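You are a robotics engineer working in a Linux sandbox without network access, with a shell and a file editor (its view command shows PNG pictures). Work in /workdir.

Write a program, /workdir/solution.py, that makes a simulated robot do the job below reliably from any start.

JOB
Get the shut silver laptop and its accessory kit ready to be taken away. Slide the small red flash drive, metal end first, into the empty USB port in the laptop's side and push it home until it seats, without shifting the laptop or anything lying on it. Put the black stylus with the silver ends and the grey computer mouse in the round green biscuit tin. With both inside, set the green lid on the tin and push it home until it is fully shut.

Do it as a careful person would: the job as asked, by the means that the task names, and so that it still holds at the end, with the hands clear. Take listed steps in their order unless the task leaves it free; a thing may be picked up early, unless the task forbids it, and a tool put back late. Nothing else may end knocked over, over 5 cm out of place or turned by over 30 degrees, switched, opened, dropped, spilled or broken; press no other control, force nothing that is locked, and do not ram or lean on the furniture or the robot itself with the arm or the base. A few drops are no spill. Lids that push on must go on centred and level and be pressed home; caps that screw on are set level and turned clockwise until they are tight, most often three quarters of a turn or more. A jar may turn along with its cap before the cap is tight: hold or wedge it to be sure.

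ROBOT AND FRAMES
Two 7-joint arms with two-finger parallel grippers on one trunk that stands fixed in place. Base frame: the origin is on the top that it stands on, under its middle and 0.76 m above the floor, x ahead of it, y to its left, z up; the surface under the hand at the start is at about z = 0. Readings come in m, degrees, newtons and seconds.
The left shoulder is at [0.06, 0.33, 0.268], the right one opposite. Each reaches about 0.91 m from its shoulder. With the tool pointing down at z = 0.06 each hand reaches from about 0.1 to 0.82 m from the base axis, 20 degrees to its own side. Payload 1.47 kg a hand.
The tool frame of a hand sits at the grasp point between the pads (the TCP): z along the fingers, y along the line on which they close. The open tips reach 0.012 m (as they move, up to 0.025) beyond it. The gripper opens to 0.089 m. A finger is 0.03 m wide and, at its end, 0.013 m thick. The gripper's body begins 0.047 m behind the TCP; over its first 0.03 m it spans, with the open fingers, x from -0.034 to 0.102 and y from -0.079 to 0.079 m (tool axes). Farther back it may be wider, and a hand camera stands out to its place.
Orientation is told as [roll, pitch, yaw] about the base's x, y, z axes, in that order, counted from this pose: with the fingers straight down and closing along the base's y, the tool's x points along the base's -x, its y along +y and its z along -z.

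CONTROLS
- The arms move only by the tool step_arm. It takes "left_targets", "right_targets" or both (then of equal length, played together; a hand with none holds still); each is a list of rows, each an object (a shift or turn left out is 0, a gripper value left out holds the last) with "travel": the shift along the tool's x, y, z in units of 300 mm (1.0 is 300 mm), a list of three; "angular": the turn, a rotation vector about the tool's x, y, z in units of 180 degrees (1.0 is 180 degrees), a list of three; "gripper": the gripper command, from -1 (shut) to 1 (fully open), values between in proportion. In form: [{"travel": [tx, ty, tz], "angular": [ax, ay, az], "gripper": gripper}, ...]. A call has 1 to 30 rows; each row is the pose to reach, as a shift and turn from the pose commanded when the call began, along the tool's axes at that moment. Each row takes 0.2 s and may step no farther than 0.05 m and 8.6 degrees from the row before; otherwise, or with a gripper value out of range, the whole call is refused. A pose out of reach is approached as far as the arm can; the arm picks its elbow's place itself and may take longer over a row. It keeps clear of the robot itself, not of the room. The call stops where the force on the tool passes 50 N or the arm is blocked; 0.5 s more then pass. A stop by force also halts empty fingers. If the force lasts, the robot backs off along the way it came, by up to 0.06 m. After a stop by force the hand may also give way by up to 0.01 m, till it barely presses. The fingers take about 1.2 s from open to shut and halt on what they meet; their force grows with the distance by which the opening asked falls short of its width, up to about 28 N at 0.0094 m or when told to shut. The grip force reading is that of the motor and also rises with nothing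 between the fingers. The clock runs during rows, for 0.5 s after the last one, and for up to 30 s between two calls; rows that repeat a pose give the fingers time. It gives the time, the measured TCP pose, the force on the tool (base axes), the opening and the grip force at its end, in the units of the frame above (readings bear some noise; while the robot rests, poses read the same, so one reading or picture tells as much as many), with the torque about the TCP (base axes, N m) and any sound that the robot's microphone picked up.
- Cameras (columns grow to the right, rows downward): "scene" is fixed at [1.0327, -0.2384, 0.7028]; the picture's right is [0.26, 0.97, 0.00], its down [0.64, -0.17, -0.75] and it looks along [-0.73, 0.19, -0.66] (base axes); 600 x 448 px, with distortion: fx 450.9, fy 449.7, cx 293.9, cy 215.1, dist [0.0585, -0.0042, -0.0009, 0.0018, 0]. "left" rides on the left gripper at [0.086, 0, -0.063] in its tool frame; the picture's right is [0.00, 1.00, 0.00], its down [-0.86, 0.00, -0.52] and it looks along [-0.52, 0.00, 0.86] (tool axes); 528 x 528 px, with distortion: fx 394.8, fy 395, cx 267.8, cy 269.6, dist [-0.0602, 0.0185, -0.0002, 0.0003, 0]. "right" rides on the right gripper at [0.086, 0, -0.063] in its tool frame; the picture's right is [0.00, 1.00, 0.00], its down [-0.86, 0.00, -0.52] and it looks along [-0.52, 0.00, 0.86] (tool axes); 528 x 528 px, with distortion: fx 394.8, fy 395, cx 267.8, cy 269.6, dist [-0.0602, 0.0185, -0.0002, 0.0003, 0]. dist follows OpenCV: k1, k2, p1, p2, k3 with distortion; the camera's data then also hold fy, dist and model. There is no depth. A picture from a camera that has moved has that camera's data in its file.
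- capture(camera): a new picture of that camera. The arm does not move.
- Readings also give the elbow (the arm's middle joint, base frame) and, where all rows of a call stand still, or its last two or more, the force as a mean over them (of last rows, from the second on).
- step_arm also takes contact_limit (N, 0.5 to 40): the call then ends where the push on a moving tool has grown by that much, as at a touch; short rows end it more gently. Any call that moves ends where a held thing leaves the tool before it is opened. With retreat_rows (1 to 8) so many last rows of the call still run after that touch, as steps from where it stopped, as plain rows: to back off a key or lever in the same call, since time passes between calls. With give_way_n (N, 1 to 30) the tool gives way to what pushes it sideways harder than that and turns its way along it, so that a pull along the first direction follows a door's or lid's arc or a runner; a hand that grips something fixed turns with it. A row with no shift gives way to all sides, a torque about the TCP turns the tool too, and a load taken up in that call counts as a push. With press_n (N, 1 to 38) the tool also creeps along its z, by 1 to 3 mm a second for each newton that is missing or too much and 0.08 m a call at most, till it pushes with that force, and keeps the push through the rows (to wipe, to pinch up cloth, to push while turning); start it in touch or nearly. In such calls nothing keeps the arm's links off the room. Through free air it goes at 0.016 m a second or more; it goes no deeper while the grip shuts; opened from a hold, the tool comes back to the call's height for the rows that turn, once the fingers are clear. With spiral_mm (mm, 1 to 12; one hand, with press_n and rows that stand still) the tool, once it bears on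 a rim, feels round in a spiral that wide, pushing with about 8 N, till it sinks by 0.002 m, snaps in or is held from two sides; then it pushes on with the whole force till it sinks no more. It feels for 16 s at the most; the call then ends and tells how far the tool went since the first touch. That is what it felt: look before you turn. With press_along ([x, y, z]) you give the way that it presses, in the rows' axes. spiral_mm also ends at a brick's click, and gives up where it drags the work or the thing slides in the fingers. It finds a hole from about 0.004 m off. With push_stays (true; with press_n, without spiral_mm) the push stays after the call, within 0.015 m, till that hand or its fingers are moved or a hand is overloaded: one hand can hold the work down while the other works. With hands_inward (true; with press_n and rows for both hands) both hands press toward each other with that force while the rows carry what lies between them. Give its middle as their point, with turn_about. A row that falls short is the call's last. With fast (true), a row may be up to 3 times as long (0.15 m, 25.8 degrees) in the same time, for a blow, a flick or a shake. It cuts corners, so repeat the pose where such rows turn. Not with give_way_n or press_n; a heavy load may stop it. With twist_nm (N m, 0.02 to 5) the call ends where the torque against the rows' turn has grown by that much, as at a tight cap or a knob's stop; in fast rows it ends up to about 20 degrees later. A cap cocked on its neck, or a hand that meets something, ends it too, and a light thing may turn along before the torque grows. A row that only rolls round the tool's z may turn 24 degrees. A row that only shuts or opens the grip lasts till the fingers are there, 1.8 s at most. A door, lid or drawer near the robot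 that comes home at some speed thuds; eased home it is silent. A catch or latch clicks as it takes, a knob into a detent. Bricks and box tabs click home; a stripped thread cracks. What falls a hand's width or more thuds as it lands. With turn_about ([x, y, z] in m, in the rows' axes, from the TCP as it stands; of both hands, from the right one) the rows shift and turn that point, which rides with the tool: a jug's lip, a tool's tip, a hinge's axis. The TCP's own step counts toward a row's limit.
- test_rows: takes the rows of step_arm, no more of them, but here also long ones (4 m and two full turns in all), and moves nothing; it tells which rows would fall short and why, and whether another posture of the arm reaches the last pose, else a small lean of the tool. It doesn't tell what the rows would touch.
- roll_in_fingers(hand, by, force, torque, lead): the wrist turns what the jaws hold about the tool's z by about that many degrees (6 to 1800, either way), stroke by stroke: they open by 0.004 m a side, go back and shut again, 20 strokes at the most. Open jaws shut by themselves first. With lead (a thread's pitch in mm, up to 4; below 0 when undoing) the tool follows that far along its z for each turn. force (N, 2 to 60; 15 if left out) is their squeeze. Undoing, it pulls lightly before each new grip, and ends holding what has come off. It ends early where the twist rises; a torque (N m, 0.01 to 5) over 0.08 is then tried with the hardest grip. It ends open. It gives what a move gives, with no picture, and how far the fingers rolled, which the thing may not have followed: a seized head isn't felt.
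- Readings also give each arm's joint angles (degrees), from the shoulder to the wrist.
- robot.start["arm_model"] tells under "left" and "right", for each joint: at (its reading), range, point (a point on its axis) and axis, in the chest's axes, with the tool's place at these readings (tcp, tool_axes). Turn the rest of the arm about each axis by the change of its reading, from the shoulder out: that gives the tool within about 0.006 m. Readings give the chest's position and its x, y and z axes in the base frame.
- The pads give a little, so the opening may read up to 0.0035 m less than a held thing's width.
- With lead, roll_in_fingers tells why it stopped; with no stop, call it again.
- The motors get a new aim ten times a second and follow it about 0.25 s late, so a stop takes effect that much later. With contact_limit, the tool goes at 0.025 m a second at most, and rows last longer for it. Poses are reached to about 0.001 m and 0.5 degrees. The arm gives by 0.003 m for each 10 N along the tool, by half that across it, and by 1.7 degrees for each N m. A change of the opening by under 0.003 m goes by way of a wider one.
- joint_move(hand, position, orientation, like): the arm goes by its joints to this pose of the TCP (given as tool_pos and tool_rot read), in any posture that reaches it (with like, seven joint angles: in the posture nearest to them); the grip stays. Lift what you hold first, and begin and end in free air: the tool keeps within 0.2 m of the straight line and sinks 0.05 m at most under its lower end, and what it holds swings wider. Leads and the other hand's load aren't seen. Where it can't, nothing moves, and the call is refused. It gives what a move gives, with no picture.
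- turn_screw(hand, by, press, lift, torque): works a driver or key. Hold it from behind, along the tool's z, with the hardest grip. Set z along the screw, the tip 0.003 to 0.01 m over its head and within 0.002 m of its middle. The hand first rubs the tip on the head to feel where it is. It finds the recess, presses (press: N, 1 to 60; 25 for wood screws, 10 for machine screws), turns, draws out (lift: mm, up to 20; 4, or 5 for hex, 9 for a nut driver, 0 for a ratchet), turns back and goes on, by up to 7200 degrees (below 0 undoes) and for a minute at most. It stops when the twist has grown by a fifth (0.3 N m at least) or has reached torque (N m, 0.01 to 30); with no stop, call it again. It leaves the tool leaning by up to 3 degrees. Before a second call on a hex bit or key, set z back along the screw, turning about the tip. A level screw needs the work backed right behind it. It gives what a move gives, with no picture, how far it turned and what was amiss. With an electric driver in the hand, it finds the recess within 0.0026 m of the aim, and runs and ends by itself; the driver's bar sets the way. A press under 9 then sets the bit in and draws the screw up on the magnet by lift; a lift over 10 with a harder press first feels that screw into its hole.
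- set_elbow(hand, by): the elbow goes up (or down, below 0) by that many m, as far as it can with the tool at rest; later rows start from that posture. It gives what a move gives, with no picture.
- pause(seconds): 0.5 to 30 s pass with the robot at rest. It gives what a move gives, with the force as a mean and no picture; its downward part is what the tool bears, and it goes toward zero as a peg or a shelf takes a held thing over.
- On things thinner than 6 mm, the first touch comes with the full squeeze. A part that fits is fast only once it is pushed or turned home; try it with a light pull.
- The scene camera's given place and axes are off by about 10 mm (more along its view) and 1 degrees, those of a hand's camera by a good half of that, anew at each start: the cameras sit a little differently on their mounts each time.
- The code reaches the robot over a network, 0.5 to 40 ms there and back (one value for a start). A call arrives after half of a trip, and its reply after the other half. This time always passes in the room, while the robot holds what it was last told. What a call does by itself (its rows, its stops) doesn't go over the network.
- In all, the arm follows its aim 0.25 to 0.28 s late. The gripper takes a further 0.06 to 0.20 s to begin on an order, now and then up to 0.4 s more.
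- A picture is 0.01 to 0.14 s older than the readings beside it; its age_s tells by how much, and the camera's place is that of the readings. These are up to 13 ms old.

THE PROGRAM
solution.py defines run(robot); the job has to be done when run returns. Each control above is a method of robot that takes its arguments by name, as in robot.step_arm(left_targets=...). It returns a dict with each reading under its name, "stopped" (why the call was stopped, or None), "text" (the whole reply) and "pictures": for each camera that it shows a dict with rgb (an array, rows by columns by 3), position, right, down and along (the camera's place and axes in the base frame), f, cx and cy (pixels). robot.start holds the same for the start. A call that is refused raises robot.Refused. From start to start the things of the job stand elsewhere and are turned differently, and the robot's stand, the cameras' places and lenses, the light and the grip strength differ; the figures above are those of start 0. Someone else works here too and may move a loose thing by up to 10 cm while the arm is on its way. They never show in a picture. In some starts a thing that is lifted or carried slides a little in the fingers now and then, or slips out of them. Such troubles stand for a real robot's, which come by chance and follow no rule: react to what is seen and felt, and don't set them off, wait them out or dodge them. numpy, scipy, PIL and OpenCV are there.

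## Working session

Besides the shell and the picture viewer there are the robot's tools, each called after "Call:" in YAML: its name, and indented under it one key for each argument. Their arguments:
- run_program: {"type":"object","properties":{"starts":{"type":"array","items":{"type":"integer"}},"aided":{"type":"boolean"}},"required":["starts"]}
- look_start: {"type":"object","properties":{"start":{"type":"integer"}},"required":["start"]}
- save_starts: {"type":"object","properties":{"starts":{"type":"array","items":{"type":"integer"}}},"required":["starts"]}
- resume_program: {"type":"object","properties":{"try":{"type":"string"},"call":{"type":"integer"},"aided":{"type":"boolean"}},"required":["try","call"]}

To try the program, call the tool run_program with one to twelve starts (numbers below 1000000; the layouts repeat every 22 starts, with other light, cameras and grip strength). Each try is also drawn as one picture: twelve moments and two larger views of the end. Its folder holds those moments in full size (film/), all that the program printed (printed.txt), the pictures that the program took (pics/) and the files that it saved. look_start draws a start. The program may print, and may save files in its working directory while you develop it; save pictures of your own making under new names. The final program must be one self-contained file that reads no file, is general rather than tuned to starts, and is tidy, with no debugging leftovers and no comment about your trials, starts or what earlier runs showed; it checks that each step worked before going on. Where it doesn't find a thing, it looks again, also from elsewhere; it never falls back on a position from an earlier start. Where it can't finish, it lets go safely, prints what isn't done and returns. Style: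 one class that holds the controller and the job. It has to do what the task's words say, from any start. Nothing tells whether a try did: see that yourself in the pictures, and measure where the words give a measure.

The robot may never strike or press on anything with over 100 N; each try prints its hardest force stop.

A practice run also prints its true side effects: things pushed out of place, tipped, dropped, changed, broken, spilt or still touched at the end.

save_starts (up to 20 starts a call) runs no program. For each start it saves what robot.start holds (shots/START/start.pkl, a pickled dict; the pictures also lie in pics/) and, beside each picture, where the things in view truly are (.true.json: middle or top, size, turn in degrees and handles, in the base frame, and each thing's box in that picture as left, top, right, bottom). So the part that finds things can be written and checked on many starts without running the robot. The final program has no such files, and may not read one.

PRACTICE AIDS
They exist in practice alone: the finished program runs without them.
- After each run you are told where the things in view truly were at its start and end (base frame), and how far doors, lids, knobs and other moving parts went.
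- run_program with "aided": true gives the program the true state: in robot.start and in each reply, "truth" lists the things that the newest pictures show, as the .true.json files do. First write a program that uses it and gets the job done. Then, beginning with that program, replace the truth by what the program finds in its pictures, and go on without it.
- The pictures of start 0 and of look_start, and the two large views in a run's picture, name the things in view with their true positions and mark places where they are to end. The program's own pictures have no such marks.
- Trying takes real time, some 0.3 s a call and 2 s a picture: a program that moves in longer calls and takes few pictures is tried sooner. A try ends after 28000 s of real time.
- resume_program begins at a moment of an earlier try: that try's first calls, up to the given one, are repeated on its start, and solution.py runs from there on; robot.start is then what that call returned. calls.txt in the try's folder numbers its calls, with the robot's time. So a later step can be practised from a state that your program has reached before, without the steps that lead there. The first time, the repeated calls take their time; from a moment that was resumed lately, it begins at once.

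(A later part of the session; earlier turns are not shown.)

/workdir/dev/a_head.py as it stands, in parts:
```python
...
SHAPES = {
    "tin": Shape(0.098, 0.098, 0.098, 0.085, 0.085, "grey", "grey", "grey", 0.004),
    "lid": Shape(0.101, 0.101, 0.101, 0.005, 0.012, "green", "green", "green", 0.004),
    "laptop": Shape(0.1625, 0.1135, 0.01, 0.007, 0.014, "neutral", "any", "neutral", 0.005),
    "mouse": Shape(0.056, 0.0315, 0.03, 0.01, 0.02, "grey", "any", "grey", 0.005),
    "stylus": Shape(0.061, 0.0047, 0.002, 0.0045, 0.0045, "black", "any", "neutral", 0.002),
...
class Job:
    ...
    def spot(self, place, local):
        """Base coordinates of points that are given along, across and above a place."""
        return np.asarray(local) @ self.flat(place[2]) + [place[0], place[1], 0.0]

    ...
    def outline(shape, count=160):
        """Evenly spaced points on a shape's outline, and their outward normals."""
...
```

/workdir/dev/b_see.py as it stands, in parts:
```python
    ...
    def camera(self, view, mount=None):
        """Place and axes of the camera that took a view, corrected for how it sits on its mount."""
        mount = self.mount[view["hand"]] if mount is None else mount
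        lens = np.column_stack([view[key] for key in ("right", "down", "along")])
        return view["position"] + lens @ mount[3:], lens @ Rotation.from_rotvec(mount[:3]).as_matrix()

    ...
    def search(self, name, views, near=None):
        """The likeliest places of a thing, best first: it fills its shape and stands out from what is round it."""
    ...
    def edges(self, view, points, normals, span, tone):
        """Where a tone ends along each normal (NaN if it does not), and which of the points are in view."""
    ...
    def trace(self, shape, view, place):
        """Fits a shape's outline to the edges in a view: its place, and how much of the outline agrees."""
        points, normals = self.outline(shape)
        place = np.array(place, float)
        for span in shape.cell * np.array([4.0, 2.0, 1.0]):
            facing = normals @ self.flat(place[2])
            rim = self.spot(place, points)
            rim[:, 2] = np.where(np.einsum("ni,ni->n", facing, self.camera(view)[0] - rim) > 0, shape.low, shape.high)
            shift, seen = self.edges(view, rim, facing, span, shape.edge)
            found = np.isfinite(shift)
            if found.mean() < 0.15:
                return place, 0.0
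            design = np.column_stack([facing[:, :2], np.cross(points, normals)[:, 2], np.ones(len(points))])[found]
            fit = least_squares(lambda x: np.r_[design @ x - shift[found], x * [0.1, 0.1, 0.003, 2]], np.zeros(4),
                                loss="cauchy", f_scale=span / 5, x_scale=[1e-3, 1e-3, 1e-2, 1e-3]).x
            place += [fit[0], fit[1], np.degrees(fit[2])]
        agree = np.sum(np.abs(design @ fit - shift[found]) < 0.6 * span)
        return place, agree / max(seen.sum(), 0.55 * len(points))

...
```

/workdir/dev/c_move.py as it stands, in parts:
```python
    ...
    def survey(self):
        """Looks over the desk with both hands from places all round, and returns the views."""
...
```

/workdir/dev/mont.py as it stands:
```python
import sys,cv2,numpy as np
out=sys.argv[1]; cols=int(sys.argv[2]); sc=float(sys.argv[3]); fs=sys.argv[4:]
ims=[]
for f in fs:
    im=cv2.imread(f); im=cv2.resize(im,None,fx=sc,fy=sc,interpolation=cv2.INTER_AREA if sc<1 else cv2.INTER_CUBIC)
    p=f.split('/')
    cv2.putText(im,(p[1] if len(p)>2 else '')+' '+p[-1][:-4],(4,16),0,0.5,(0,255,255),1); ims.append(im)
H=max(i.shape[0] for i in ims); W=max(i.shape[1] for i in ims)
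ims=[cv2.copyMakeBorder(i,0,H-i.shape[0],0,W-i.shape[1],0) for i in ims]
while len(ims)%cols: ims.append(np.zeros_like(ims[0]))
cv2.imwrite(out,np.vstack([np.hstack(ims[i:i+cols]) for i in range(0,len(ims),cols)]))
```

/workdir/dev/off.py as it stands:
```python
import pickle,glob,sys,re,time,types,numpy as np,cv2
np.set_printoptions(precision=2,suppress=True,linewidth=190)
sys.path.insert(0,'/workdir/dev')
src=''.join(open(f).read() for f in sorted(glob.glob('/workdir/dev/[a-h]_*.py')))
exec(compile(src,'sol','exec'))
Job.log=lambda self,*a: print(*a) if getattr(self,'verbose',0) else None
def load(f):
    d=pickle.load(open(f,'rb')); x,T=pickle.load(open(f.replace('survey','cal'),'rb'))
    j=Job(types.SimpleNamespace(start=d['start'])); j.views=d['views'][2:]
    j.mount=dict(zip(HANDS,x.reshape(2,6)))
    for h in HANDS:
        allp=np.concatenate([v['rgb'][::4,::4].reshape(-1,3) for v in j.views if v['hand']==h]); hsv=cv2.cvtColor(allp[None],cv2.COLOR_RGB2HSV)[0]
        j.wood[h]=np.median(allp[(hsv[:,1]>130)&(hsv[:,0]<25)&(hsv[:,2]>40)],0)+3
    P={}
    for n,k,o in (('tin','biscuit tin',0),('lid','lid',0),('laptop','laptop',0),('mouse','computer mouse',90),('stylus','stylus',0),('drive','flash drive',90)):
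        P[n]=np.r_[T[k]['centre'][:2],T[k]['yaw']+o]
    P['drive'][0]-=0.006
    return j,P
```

Call:
run_program:
  starts: [0]

```text
start 0: the program ran to its end; ended at 437 s after 257 calls; force stops 0; side effects: none; picture: runs/016_start0/film.png
truly, at the start (base frame, m): stylus middle [0.601, -0.249, 0.005], turned -160.0 degrees; tin top [0.293, -0.083, 0.004], turned -11.0 degrees; computer mouse middle [0.079, -0.16, 0.019], turned 124.0 degrees; biscuit tin middle [0.293, -0.083, 0.043], turned -11.0 degrees; kitchen scale tare button middle [0.503, 0.035, 0.06], slid to -0.0 (shut 0.0, open 0.002); kitchen scale middle [0.589, 0.09, 0.053], turned -90.0 degrees; laptop lid middle [0.548, 0.05, 0.014], turned to -0.0 degrees (shut 0.0, open 105.0); notebook middle [0.59, 0.09, 0.037], turned 0.0 degrees; laptop middle [0.55, 0.05, 0.007], turned -85.0 degrees; notebook middle [0.59, 0.09, 0.025], turned 0.0 degrees; lid middle [0.28, 0.21, 0.017], turned -90.0 degrees; flash drive middle [0.486, -0.22, 0.004], turned -90.0 degrees; memory card middle [0.342, -0.415, 0.001], turned -20.0 degrees; memory card middle [0.625, -0.102, 0.009], turned 5.0 degrees; mug middle [0.48, -0.51, 0.053], turned 115.0 degrees; stylus stand middle [0.575, -0.41, 0.025], turned -90.0 degrees
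truly, at the end (base frame, m): biscuit tin middle [0.293, -0.083, 0.043], turned -11.0 degrees; folded glasses middle [0.228, 0.77, 0.021], turned -86.0 degrees; power bank middle [0.315, 0.67, 0.012], turned -90.0 degrees; stylus middle [0.262, -0.51, 0.005], turned -82.0 degrees
truly, parts that move: kitchen scale tare button slides from 0 (shut) to 2 (open) mm: -0 at the start, -0 to -0 on the way, -0 at the end; laptop lid turns from 0 (shut) to 105 (open) degrees: -0 at the start, -0 to -0 on the way, -0 at the end; kitchen timer dial turns from 0 (shut) to 355 (open) degrees: 0 at the start, 0 to 0 on the way, 0 at the end
```

```bash
cd /workdir; cut -c1-260 runs/016_start0/log.txt
```

```text
[52]   cand tin 0.99 1.0 [ 0.293  -0.0831 -0.    ]
[52]   cand lid 0.93 1.0 [0.2799 0.2106 0.0001]
[52]   cand laptop 0.63 0.84 [ 0.5489  0.0499 94.8761]
[52]   cand laptop 0.53 0.72 [0.5954 0.1022 4.7467]
[52]   cand mouse 0.9 0.88 [ 0.0789 -0.158  29.2618]
[52]   cand stylus 0.92 0.79 [ 0.6008 -0.247  19.5505]
[52]   cand drive 0.83 1.0 [  0.4794  -0.2202 360.2388]
[98]   port score 0.12687325477600098 -0.04529999999999812 0.003400000000000003
[98] port None
[111]   port score 1.4732697010040283 -0.08949999999999939 0.010000000000000005
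[111] port [ 0.6521 -0.1035 94.8761]
[123] approach drive right (-0.013, 0, 0, 0) cost 0.58 crowd 0.3 [  13.  -11.    2.  122.    0.   69. -165.]
[124]   cand drive 0.85 0.85 [ 0.4783 -0.2198  0.0894]
[124]   cand drive 0.5 0.85 [  0.4783  -0.2198 360.0928]
[124]  descend drive 0.27 shift [  -1.1162    0.4025    0.     -360.1493    0.        0.    ]
[133]   cand drive 0.87 0.86 [ 0.4803 -0.2203  0.2494]
[133]   cand drive 0.5 0.86 [ 0.4803 -0.2203  0.249 ]
[133]  descend drive 0.11 shift [ 2.0469 -0.5594  0.      0.1599  0.      0.    ]
[140]   cand drive 0.64 1.0 [ 0.4789 -0.2203  0.2055]
[140]   cand drive 0.5 1.0 [ 0.4789 -0.2203  0.2047]
[140]  descend drive None shift [-1.3737 -0.0026  0.     -0.0439  0.      0.    ]
[142]  closed drive 0.0148 [ 0.4678 -0.2197  0.0269  0.2     0.1    -0.3   ]
[143] in hand [-0.0112 -0.      0.0199] [-0.0262  0.0196] 0.04317009038673463
[161]   port score 1.3960895538330078 0.0006000000000000345 0.009000000000000005
[161] at port: slide [-0.8  0.4] port [ 0.6517 -0.1032 94.8761] [ 0.6521 -0.1035 94.8761] [ 0.6578 -0.1616  0.0329 94.5     0.1     0.    ]
[163]  before [ 0.655  -0.1485  0.0318 95.      0.1     0.    ] [ 0.6556 -0.1487  0.0324 94.8761  0.1     0.    ]
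[168]  pressed 0.010113226201625664 [ 0.6529 -0.1363  0.0331 94.2     0.7     1.9   ] snap stopped in row 5 (right hand): it sank and bears again, or is held from two sides; the commanded pose is now the measured one time: 167.8
left_tool_pos: [0.1207, 0.7698, 0.3399]
left_tool_rot: [0.2, 0.0, -95.2]
left_ft_force: [0.2, -0.1, 0.3]
left_mean force: [0.12, 0.02, -0.1]
left_torque: [0.01, 0.01, -0.02]
left_grip_width: 0.0888
left_grip_force: 0.0
left_joint angles: [-76.6, -6.8, -5.3, 106.0, -0.4, 80.8, 3.1]
left_e
[169]  slide [0.2 2.2]
[178] approach stylus right (0, 180, 12, 0) cost 0.28 crowd 1.6 [ 19.   4. -12. 109.   4.  56. -14.]
[179]   cand stylus 0.9 0.76 [ 0.6003 -0.2465 20.0811]
[179]   cand stylus 0.5 0.81 [ 0.5982 -0.2473 20.0532]
[179]  descend stylus 0.27 shift [-0.5182  0.4408  0.      0.5305  0.      0.    ]
[187]   cand stylus 0.94 0.88 [ 0.5977 -0.2477 20.2019]
[187]   cand stylus 0.5 0.88 [ 0.5976 -0.2477 20.2103]
[187]  descend stylus 0.11 shift [-2.6128 -1.1759  0.      0.1209  0.      0.    ]
[194]   cand stylus 0.76 0.85 [ 0.5967 -0.2483 20.0561]
[194]   cand stylus 0.5 0.84 [ 0.5965 -0.2484 20.1059]
[194]  descend stylus None shift [-0.9587 -0.5783  0.     -0.1458  0.      0.    ]
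[196]  closed stylus 0.0092 [   0.5927   -0.2497    0.0291 -159.6      12.       -0.1   ]
[196] berth stylus (np.float64(-0.23899686266953024), array([   0.3263,   -0.0977,    0.0367, -129.6   ,   12.    ,  -12.1   ]), np.float64(0.01157677942008424)) [ 0.293  -0.0831 -0.    ]
[209]   cand tin 0.42 0.7 [ 0.2922 -0.083  -0.    ]
[209]   cand tin 0.5 0.7 [ 0.2922 -0.083  -0.    ]
[209]  tin seen True [-0.8149  0.1113 -0.0039]
[216]  lowered -0.0001000000000000098 0.0092
[232] approach mouse left (0.012, 0, 35, -10) cost 10.9 crowd 73.4 [ 63.   3.   7. 112.  37.  74. -97.]
[233]   cand mouse 0.93 0.89 [ 0.0797 -0.1589 32.1971]
[233]   cand mouse 0.5 0.88 [ 0.0797 -0.1589 32.075 ]
[233]  descend mouse 0.27 shift [ 0.4548 -0.0913  0.      2.9353  0.      0.    ]
[242]   cand mouse 0.93 0.91 [ 0.0801 -0.159  33.1402]
[242]   cand mouse 0.5 0.91 [ 0.0801 -0.159  33.1517]
[242]  descend mouse 0.11 shift [0.2339 0.1861 0.     0.9431 0.     0.    ]
[248]   cand mouse 0.89 0.92 [ 0.0801 -0.1584 33.5888]
[248]   cand mouse 0.5 0.93 [ 0.0801 -0.1584 33.6556]
[248]  descend mouse None shift [-0.0603  0.7377  0.      0.4486  0.      0.    ]
[250]  closed mouse 0.0627 [ 0.0959 -0.1511  0.0385 33.     35.1    -9.9   ]
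[250] berth mouse (np.float64(1.4923478562941312), array([ 0.2677, -0.0878,  0.0425, 48.    , 35.1   , -9.9   ]), np.float64(-0.0014416768227626803)) [ 0.2922 -0.083  -0.    ]
[255]  tin seen False [0. 0. 0.]
[255] berth mouse (np.float64(1.4923478562941312), array([ 0.2677, -0.0878,  0.0425, 48.    , 35.1   , -9.9   ]), np.float64(-0.0014416768227626803)) [ 0.2922 -0.083  -0.    ]
[259]  tin seen False [0. 0. 0.]
[259] berth mouse (np.float64(1.4923478562941312), array([ 0.2677, -0.0878,  0.0425, 48.    , 35.1   , -9.9   ]), np.float64(-0.0014416768227626803)) [ 0.2922 -0.083  -0.    ]
[262]  tin seen False [0. 0. 0.]
[272]   stop left [  0.0963  -0.1533   0.0385  33.3     35.     -10.2   ] stopped in row 6 (left hand): the force on the tool changed by as much as was asked; the commanded pose now lies on the row's line, as far along as the tool got None 
[281]   cand tin 1.0 1.0 [ 0.2937 -0.0824 -0.0002]
[281]   cand tin 0.5 1.0 [ 0.2937 -0.0824 -0.0002]
[285]   cand mouse 0.95 0.89 [ 0.0796 -0.1601 32.5158]
[285]   cand mouse 0.5 0.89 [ 0.0796 -0.1601 32.5238]
[292] approach mouse left (0, 180, 12, 0) cost 1.16 crowd 7.4 [ 86.   8.   8. 100. -11.  79. 128.]
[293]   cand mouse 0.94 0.9 [ 0.0797 -0.1601 31.9038]
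[293]   cand mouse 0.5 0.9 [ 0.0796 -0.1601 31.8632]
[293]  descend mouse 0.27 shift [ 0.0883  0.0739 -0.     -0.6119  0.      0.    ]
[301]   cand mouse 0.94 0.94 [ 0.0799 -0.1594 31.7476]
[301]   cand mouse 0.5 0.94 [ 0.0799 -0.1594 31.7463]
[301]  descend mouse 0.11 shift [ 0.2709  0.7225  0.     -0.1563  0.      0.    ]
[308]   cand mouse 0.8 0.93 [ 0.0795 -0.1598 31.0537]
[308]   cand mouse 0.5 0.93 [ 0.0795 -0.1598 31.0237]
[308]  descend mouse None shift [-0.4133 -0.3945  0.     -0.6938  0.      0.    ]
[310]  closed mouse 0.0633 [   0.0777   -0.1618    0.0293 -148.4      12.2       0.    ]
[310] berth mouse (np.float64(0.6866118983101044), array([   0.297 ,   -0.0717,    0.0333, -133.4   ,   12.2   ,    0.    ]), np.float64(0.010881536072706047)) [ 0.2937 -0.0824 -0.0002]
[324]   cand tin 0.6 0.82 [ 0.2935 -0.0826 -0.    ]
[324]   cand tin 0.5 0.82 [ 0.2935 -0.0826 -0.0001]
[324]  tin seen True [-0.2495 -0.2105  0.1384]
[331]  lowered 0.0015000000000000013 0.0633
[343]   cand tin 0.99 1.0 [ 0.2938 -0.0824  0.    ]
[343]   cand tin 0.5 1.0 [ 0.2938 -0.0824  0.0001]
[343] tin [ 0.2938 -0.0824  0.    ]
[358]   swing refused right [  0.2771   0.2122   0.27   330.     -12.       0.    ] it found no way there; nothing moved
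[366] approach lid right (0, 30, -24, 0) cost 14.33 crowd 107.9 [  52.    8.   23.  108.  -25.   50. -122.]
[366]   cand lid 0.49 0.93 [ 0.2803  0.2107 -0.    ]
[366]   cand lid 0.5 0.93 [0.2803 0.2107 0.    ]
[366]  descend lid 0.27 shift [0.4236 0.0815 0.     0.     0.     0.    ]
[375]   cand lid 0.68 1.0 [ 0.2823  0.2117 -0.0001]
[375]   cand lid 0.5 1.0 [ 0.2823  0.2117 -0.    ]
[375]  descend lid 0.11 shift [2.0259 1.0915 0.     0.     0.     0.    ]
[388]   cand lid 0.88 1.0 [ 0.2798  0.2101 -0.0003]
[388]   cand lid 0.5 1.0 [ 0.2798  0.2101 -0.0003]
[391]   swing refused right [  0.2798   0.2163   0.27   270.     -24.       0.    ] it found no way there; nothing moved
[398] approach lid left (0, 270, -24, 0) cost 7.9 crowd 54.1 [ -2. -54.   5. 154.  29.  81.  86.]
[399]   cand lid 0.53 0.99 [ 0.281   0.2093 -0.    ]
[399]   cand lid 0.5 0.99 [ 0.281   0.2093 -0.0003]
[399]  descend lid 0.27 shift [ 1.1905 -0.7913  0.      0.      0.      0.    ]
[407]   cand lid 0.75 1.0 [ 0.2805  0.2072 -0.    ]
[407]   cand lid 0.5 1.0 [0.2805 0.2072 0.    ]
[407]  descend lid 0.11 shift [-0.4354 -2.0675  0.      0.      0.      0.    ]
[414]   cand lid 0.48 0.53 [0.2805 0.2029 0.0001]
[414]   cand lid 0.5 0.53 [0.2805 0.2029 0.    ]
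[414]  descend lid None shift [-0.0376 -4.3201  0.      0.      0.      0.    ]
[416]  closed lid 0.0213 [  0.2813   0.213    0.0483 -90.1    -24.1     -0.1   ]
[425]   stop left [  0.2928  -0.0723   0.1278 -90.     -24.      -0.3   ] stopped in row 3 (left hand): the force on the tool changed by as much as was asked; the commanded pose now lies on the row's line, as far along as the tool got None 
[425] lid lowered 0.008500000000000008 [ 0.0101 -0.      0.    ] [  0.2928  -0.0723   0.1278 -90.     -24.      -0.3   ] [  0.2938  -0.0723   0.1193 -90.1    -24.1      0.    ]
[426]  pressed [-0.0002 -0.0013  0.008  -0.3    -0.2     0.    ] None None time: 426.2
left_tool_pos: [0.2936, -0.0736, 0.1273]
left_tool_rot: [0.0, -24.3, -90.4]
left_ft_force: [-5.2, 4.2, 14.1]
left_mean force: [-3.96, 3.18, 11.8]
left_torque: [0.04, 0.09, 0.07]
left_grip_width: 0.0213
left_grip_force: 27.9
left_joint angles: [51.9, -1.0, 6.8, 143.2, 37.5, 20.8, 115.0]
l
```

View /workdir/runs/016_start0/film.png

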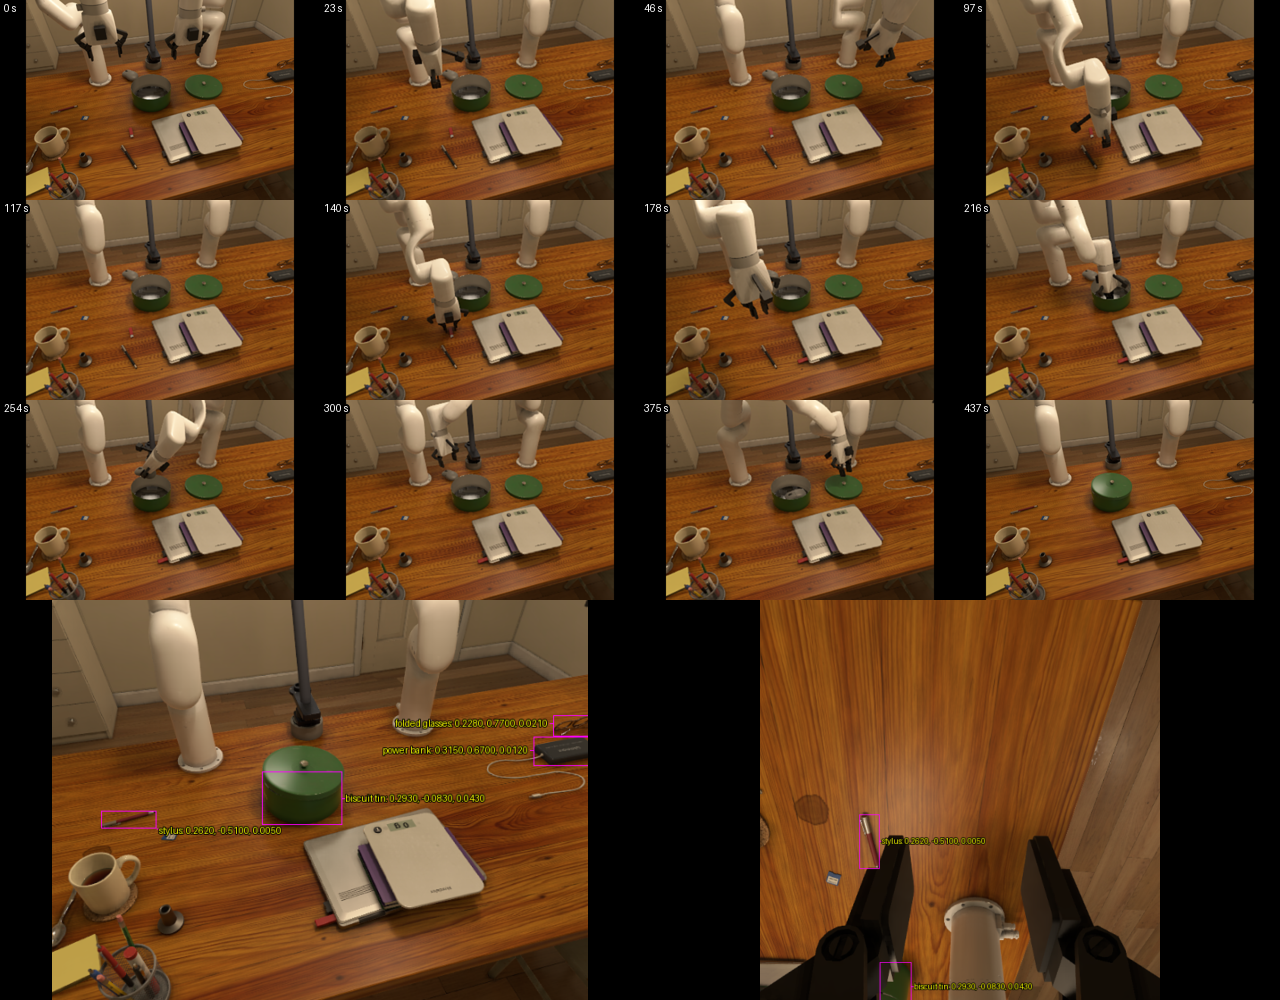

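```bash
cd /workdir; python3 dev/mont.py dev/m.png 7 0.52 $(ls runs/016_start0/pics/*.png | tail -n +18)
```

```text
(no output)
```

View /workdir/dev/m.png

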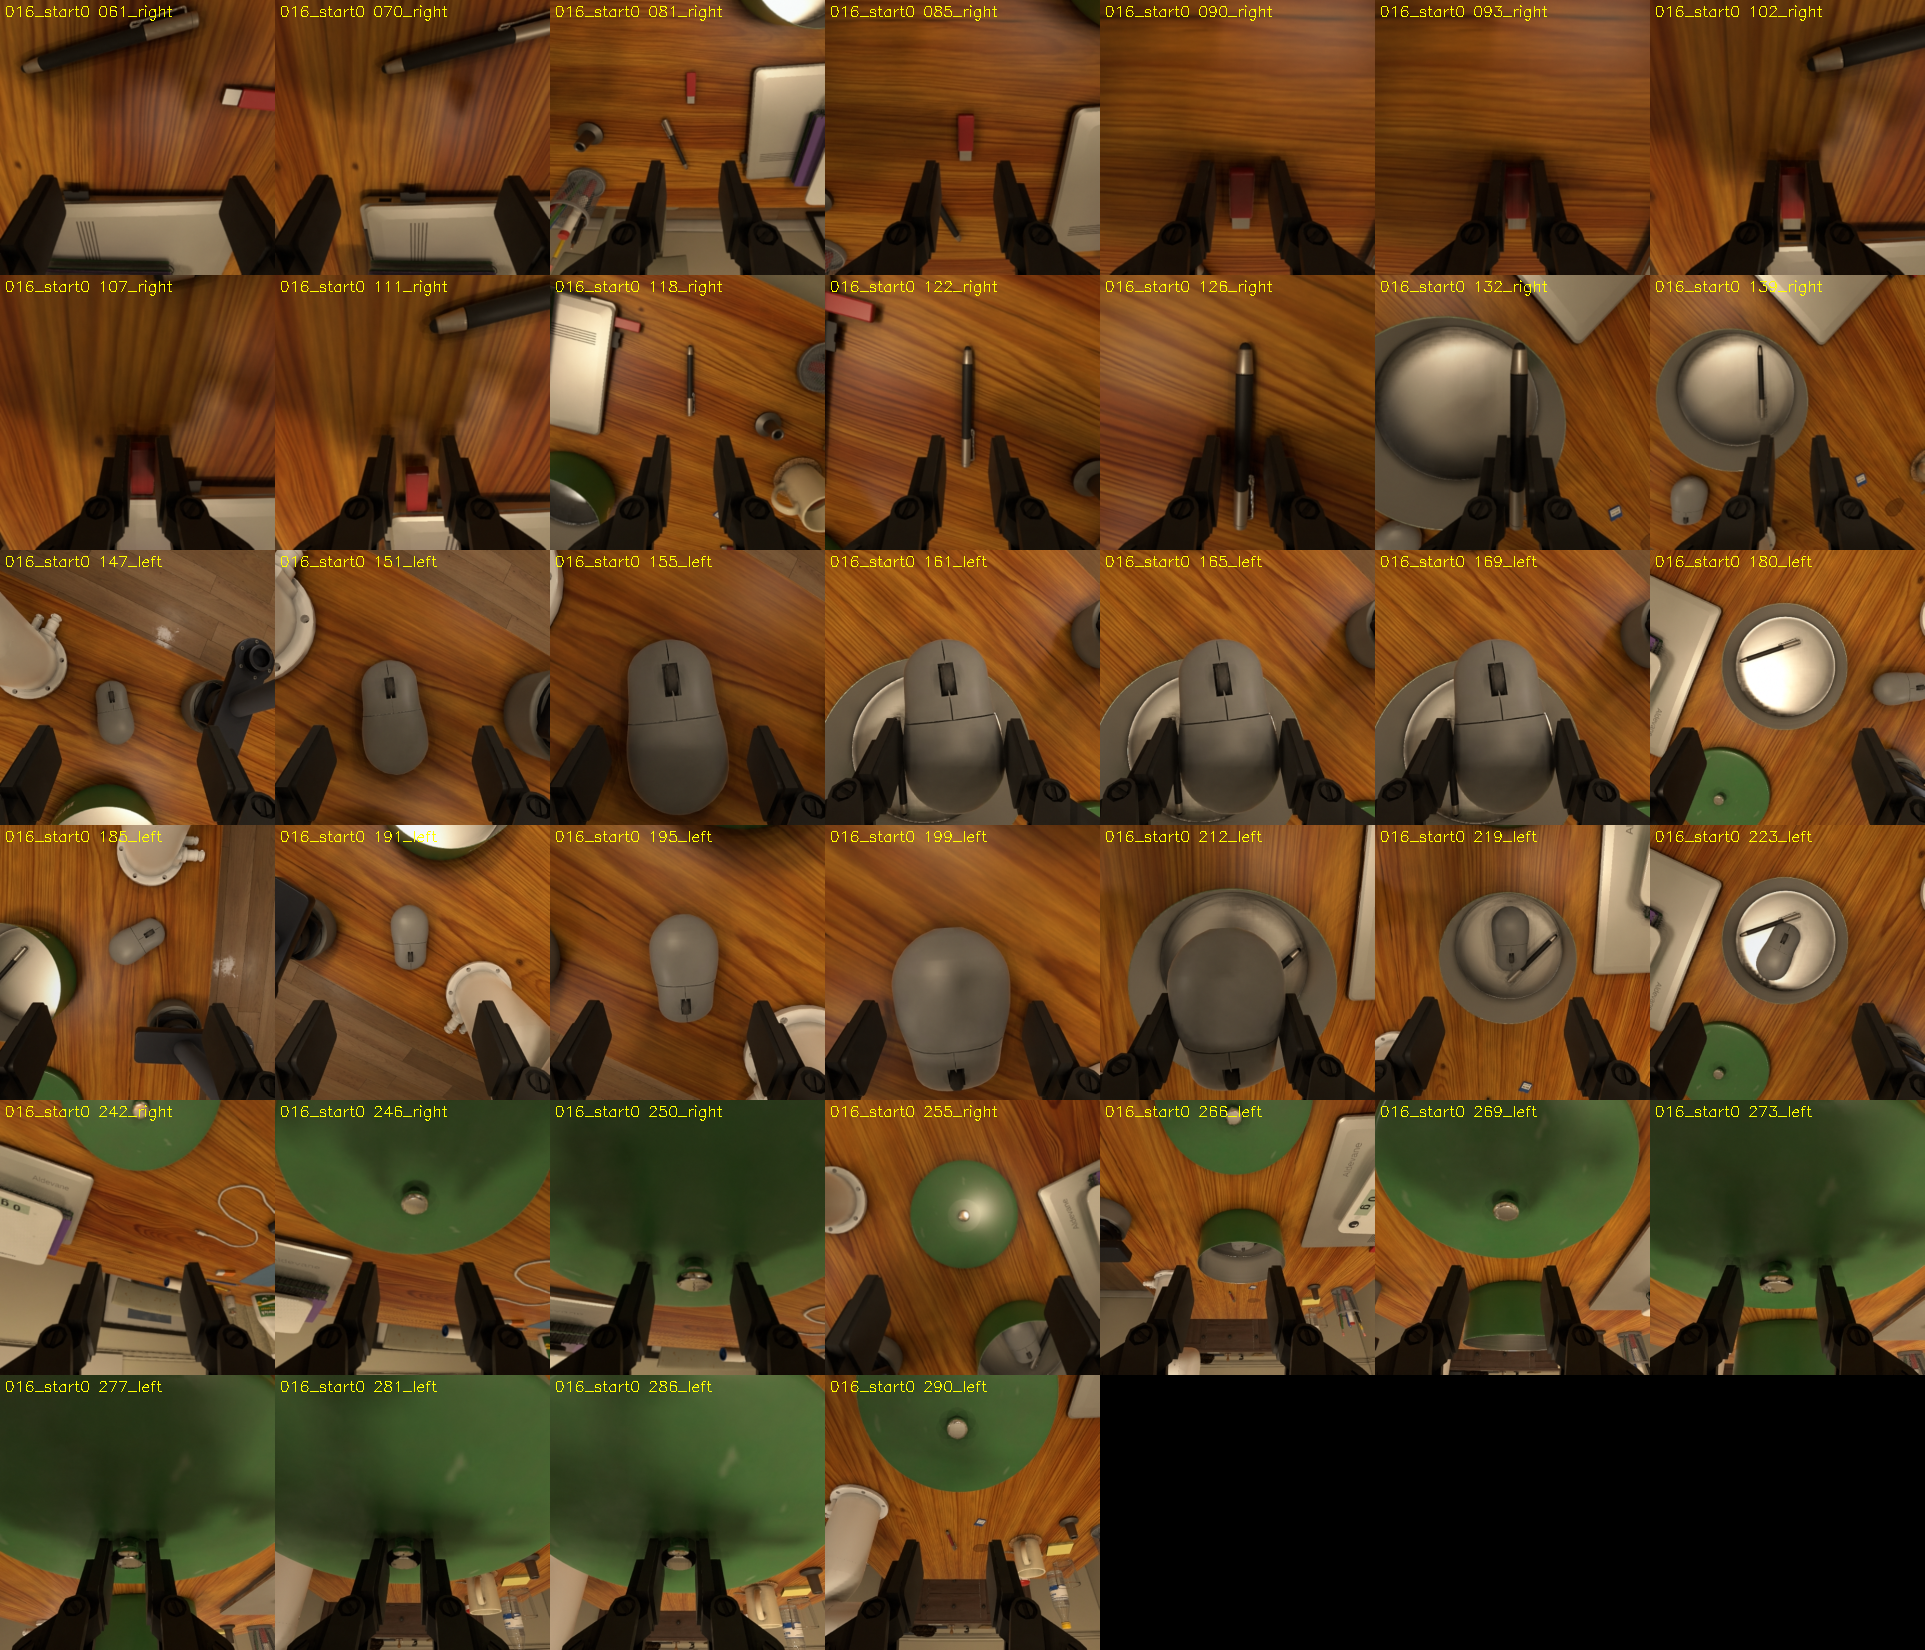

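```bash
cd /workdir/dev; cat > t3.py <<'E'
from off import *
from collections import defaultdict
R=defaultdict(list)
for f in sorted(glob.glob('/workdir/runs/01[45]*/survey.pkl'))[1::2]:
    j,P=load(f)
    for k,v in enumerate(j.views):
        o,l=j.camera(v); d=l@[0,-0.1,1]; c=o-d*o[2]/d[2]
        for n in ('mouse','stylus','drive','tin','lid'):
            for off in ((.1,.1),(.1,-.1),(-.1,.1),(-.1,-.1)):
                for s,g in j.search(n,[v],c[:2]+off):
                    p,sh=j.trace(SHAPES[n],v,g)
                    if sh>0.45: R[n,bool(np.linalg.norm(p[:2]-P[n][:2])<0.02)].append((round(s*sh,2),round(s,2),round(sh,2),f[14:25],k,tuple(p[:2].round(2))))
for (n,t),a in sorted(R.items()):
    b={}
    for r in sorted(a): b[r[3:5]]=r
    a=sorted(b.values(),reverse=not t)
    print(n,t,len(a),[(float(r[0]),float(r[1]),float(r[2]))+((r[3][-2:],r[4],tuple(map(float,r[5]))) if not t else ()) for r in a[:6]], np.median([r[0] for r in a]))
E
time python3 t3.py
```

```text
drive False 3 [(0.29, 0.63, 0.46, '29', 7, (0.21, -0.33)), (0.27, 0.57, 0.47, '25', 9, (0.69, -0.32)), (0.21, 0.35, 0.62, '29', 9, (0.62, -0.38))] 0.27
drive True 20 [(0.34, 0.46, 0.74), (0.55, 0.68, 0.81), (0.59, 0.62, 0.96), (0.64, 0.82, 0.78), (0.66, 0.81, 0.82), (0.69, 0.82, 0.84)] 0.72
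lid True 27 [(0.2, 0.3, 0.65), (0.36, 0.43, 0.85), (0.39, 0.43, 0.9), (0.4, 0.4, 1.0), (0.4, 0.4, 1.0), (0.45, 0.45, 1.0)] 0.81
mouse False 32 [(0.35, 0.61, 0.57, '23', 3, (0.5, -0.19)), (0.34, 0.43, 0.78, '29', 12, (0.62, -0.68)), (0.31, 0.47, 0.66, '42', 2, (0.81, -0.2)), (0.29, 0.55, 0.52, '23', 13, (0.28, 0.84)), (0.26, 0.49, 0.52, '23', 4, (0.5, -0.18)), (0.25, 0.54, 0.46, '42', 13, (0.07, 0.36))] 0.20500000000000002
mouse True 15 [(0.2, 0.33, 0.61), (0.49, 0.5, 0.98), (0.53, 0.75, 0.71), (0.62, 0.86, 0.73), (0.64, 0.74, 0.86), (0.64, 0.95, 0.67)] 0.76
stylus False 13 [(0.27, 0.44, 0.62, '35', 1, (0.19, 0.03)), (0.25, 0.32, 0.78, '23', 12, (0.64, 0.64)), (0.23, 0.44, 0.52, '29', 13, (0.47, -0.75)), (0.21, 0.43, 0.48, '25', 2, (0.79, 0.41)), (0.2, 0.36, 0.56, '29', 7, (0.49, -0.12)), (0.19, 0.41, 0.46, '35', 12, (0.79, -0.45))] 0.17
stylus True 18 [(0.21, 0.31, 0.67), (0.4, 0.76, 0.52), (0.52, 0.8, 0.65), (0.67, 0.76, 0.88), (0.67, 0.9, 0.75), (0.67, 0.91, 0.74)] 0.695
tin True 18 [(0.16, 0.29, 0.53), (0.19, 0.37, 0.5), (0.2, 0.35, 0.57), (0.27, 0.42, 0.66), (0.32, 0.39, 0.81), (0.4, 0.5, 0.81)] 0.7050000000000001
real	6m46.682s
user	6m27.942s
sys	0m16.637s
```

```bash
cd /workdir/dev; cat >> off.py <<'E'
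def loadall(f):
    d=pickle.load(open(f,'rb')); j=Job(types.SimpleNamespace(start=d['start']))
    j.views,j.mount,j.wood,j.places=d['views'],d['mount'],d['wood'],d['places']
    return j
E
cat > t4.py <<'E'
from off import *
# apparent radius of each edge point against the viewing slope along the normal
def gather(j,views,name,c,z):
    sh=SHAPES[name]; pts,nor=j.outline(sh); out=[]
    for v in views:
        rim=j.spot([c[0],c[1],0],pts); rim[:,2]=z
        s,seen=j.edges(v,rim,nor,0.012,sh.edge)
        o=j.camera(v)[0]; k=np.einsum('ni,ni->n',nor,rim-o)/(o[2]-z)
        ok=np.isfinite(s); out.append(np.c_[k[ok],s[ok]*1000])
    return np.concatenate(out)
j=loadall('/workdir/runs/016_start0/all.pkl')
A=[gather(j,j.views[-10:-4],'lid',(0.28,0.21),0.012)]; B=[]; T=[]
for f in sorted(glob.glob('/workdir/runs/01[45]*/survey.pkl')):
    j,P=load(f); B.append(gather(j,j.views,'lid',P['lid'],0.012)); T.append(gather(j,j.views,'tin',P['tin'],0.085))
for name,a in (('close',A),('survey',B),('tin',T)):
    a=np.concatenate(a); print(name)
    for lo in np.arange(-1.2,2.6,0.2):
        m=(a[:,0]>lo)&(a[:,0]<lo+0.2)
        if m.sum()>8: print(f'  {lo+.1:.1f}:{np.median(a[m,1]):.2f}',end='')
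    print()
E
python3 t4.py
```

```text
close
  0.3:-0.94  0.5:-0.39  0.7:-0.00  0.9:1.27  1.1:2.09  1.3:2.61  1.5:3.37  1.7:3.52  2.3:6.64  2.5:7.40
survey
  -1.1:5.40  -0.9:4.99  -0.7:4.22  -0.5:1.54  -0.3:-0.19  -0.1:-0.92  0.1:-1.31  0.3:-1.14  0.5:-0.78  0.7:-0.38  0.9:0.20  1.1:0.43  1.3:1.05  1.5:1.55
tin
  -1.1:0.36  -0.9:0.28  -0.7:0.29  -0.5:0.13  -0.3:0.08  -0.1:0.13  0.1:-0.16  0.3:-0.55  0.5:-0.61  0.7:-0.64  0.9:-0.74  1.1:-0.45  1.3:-0.79
```

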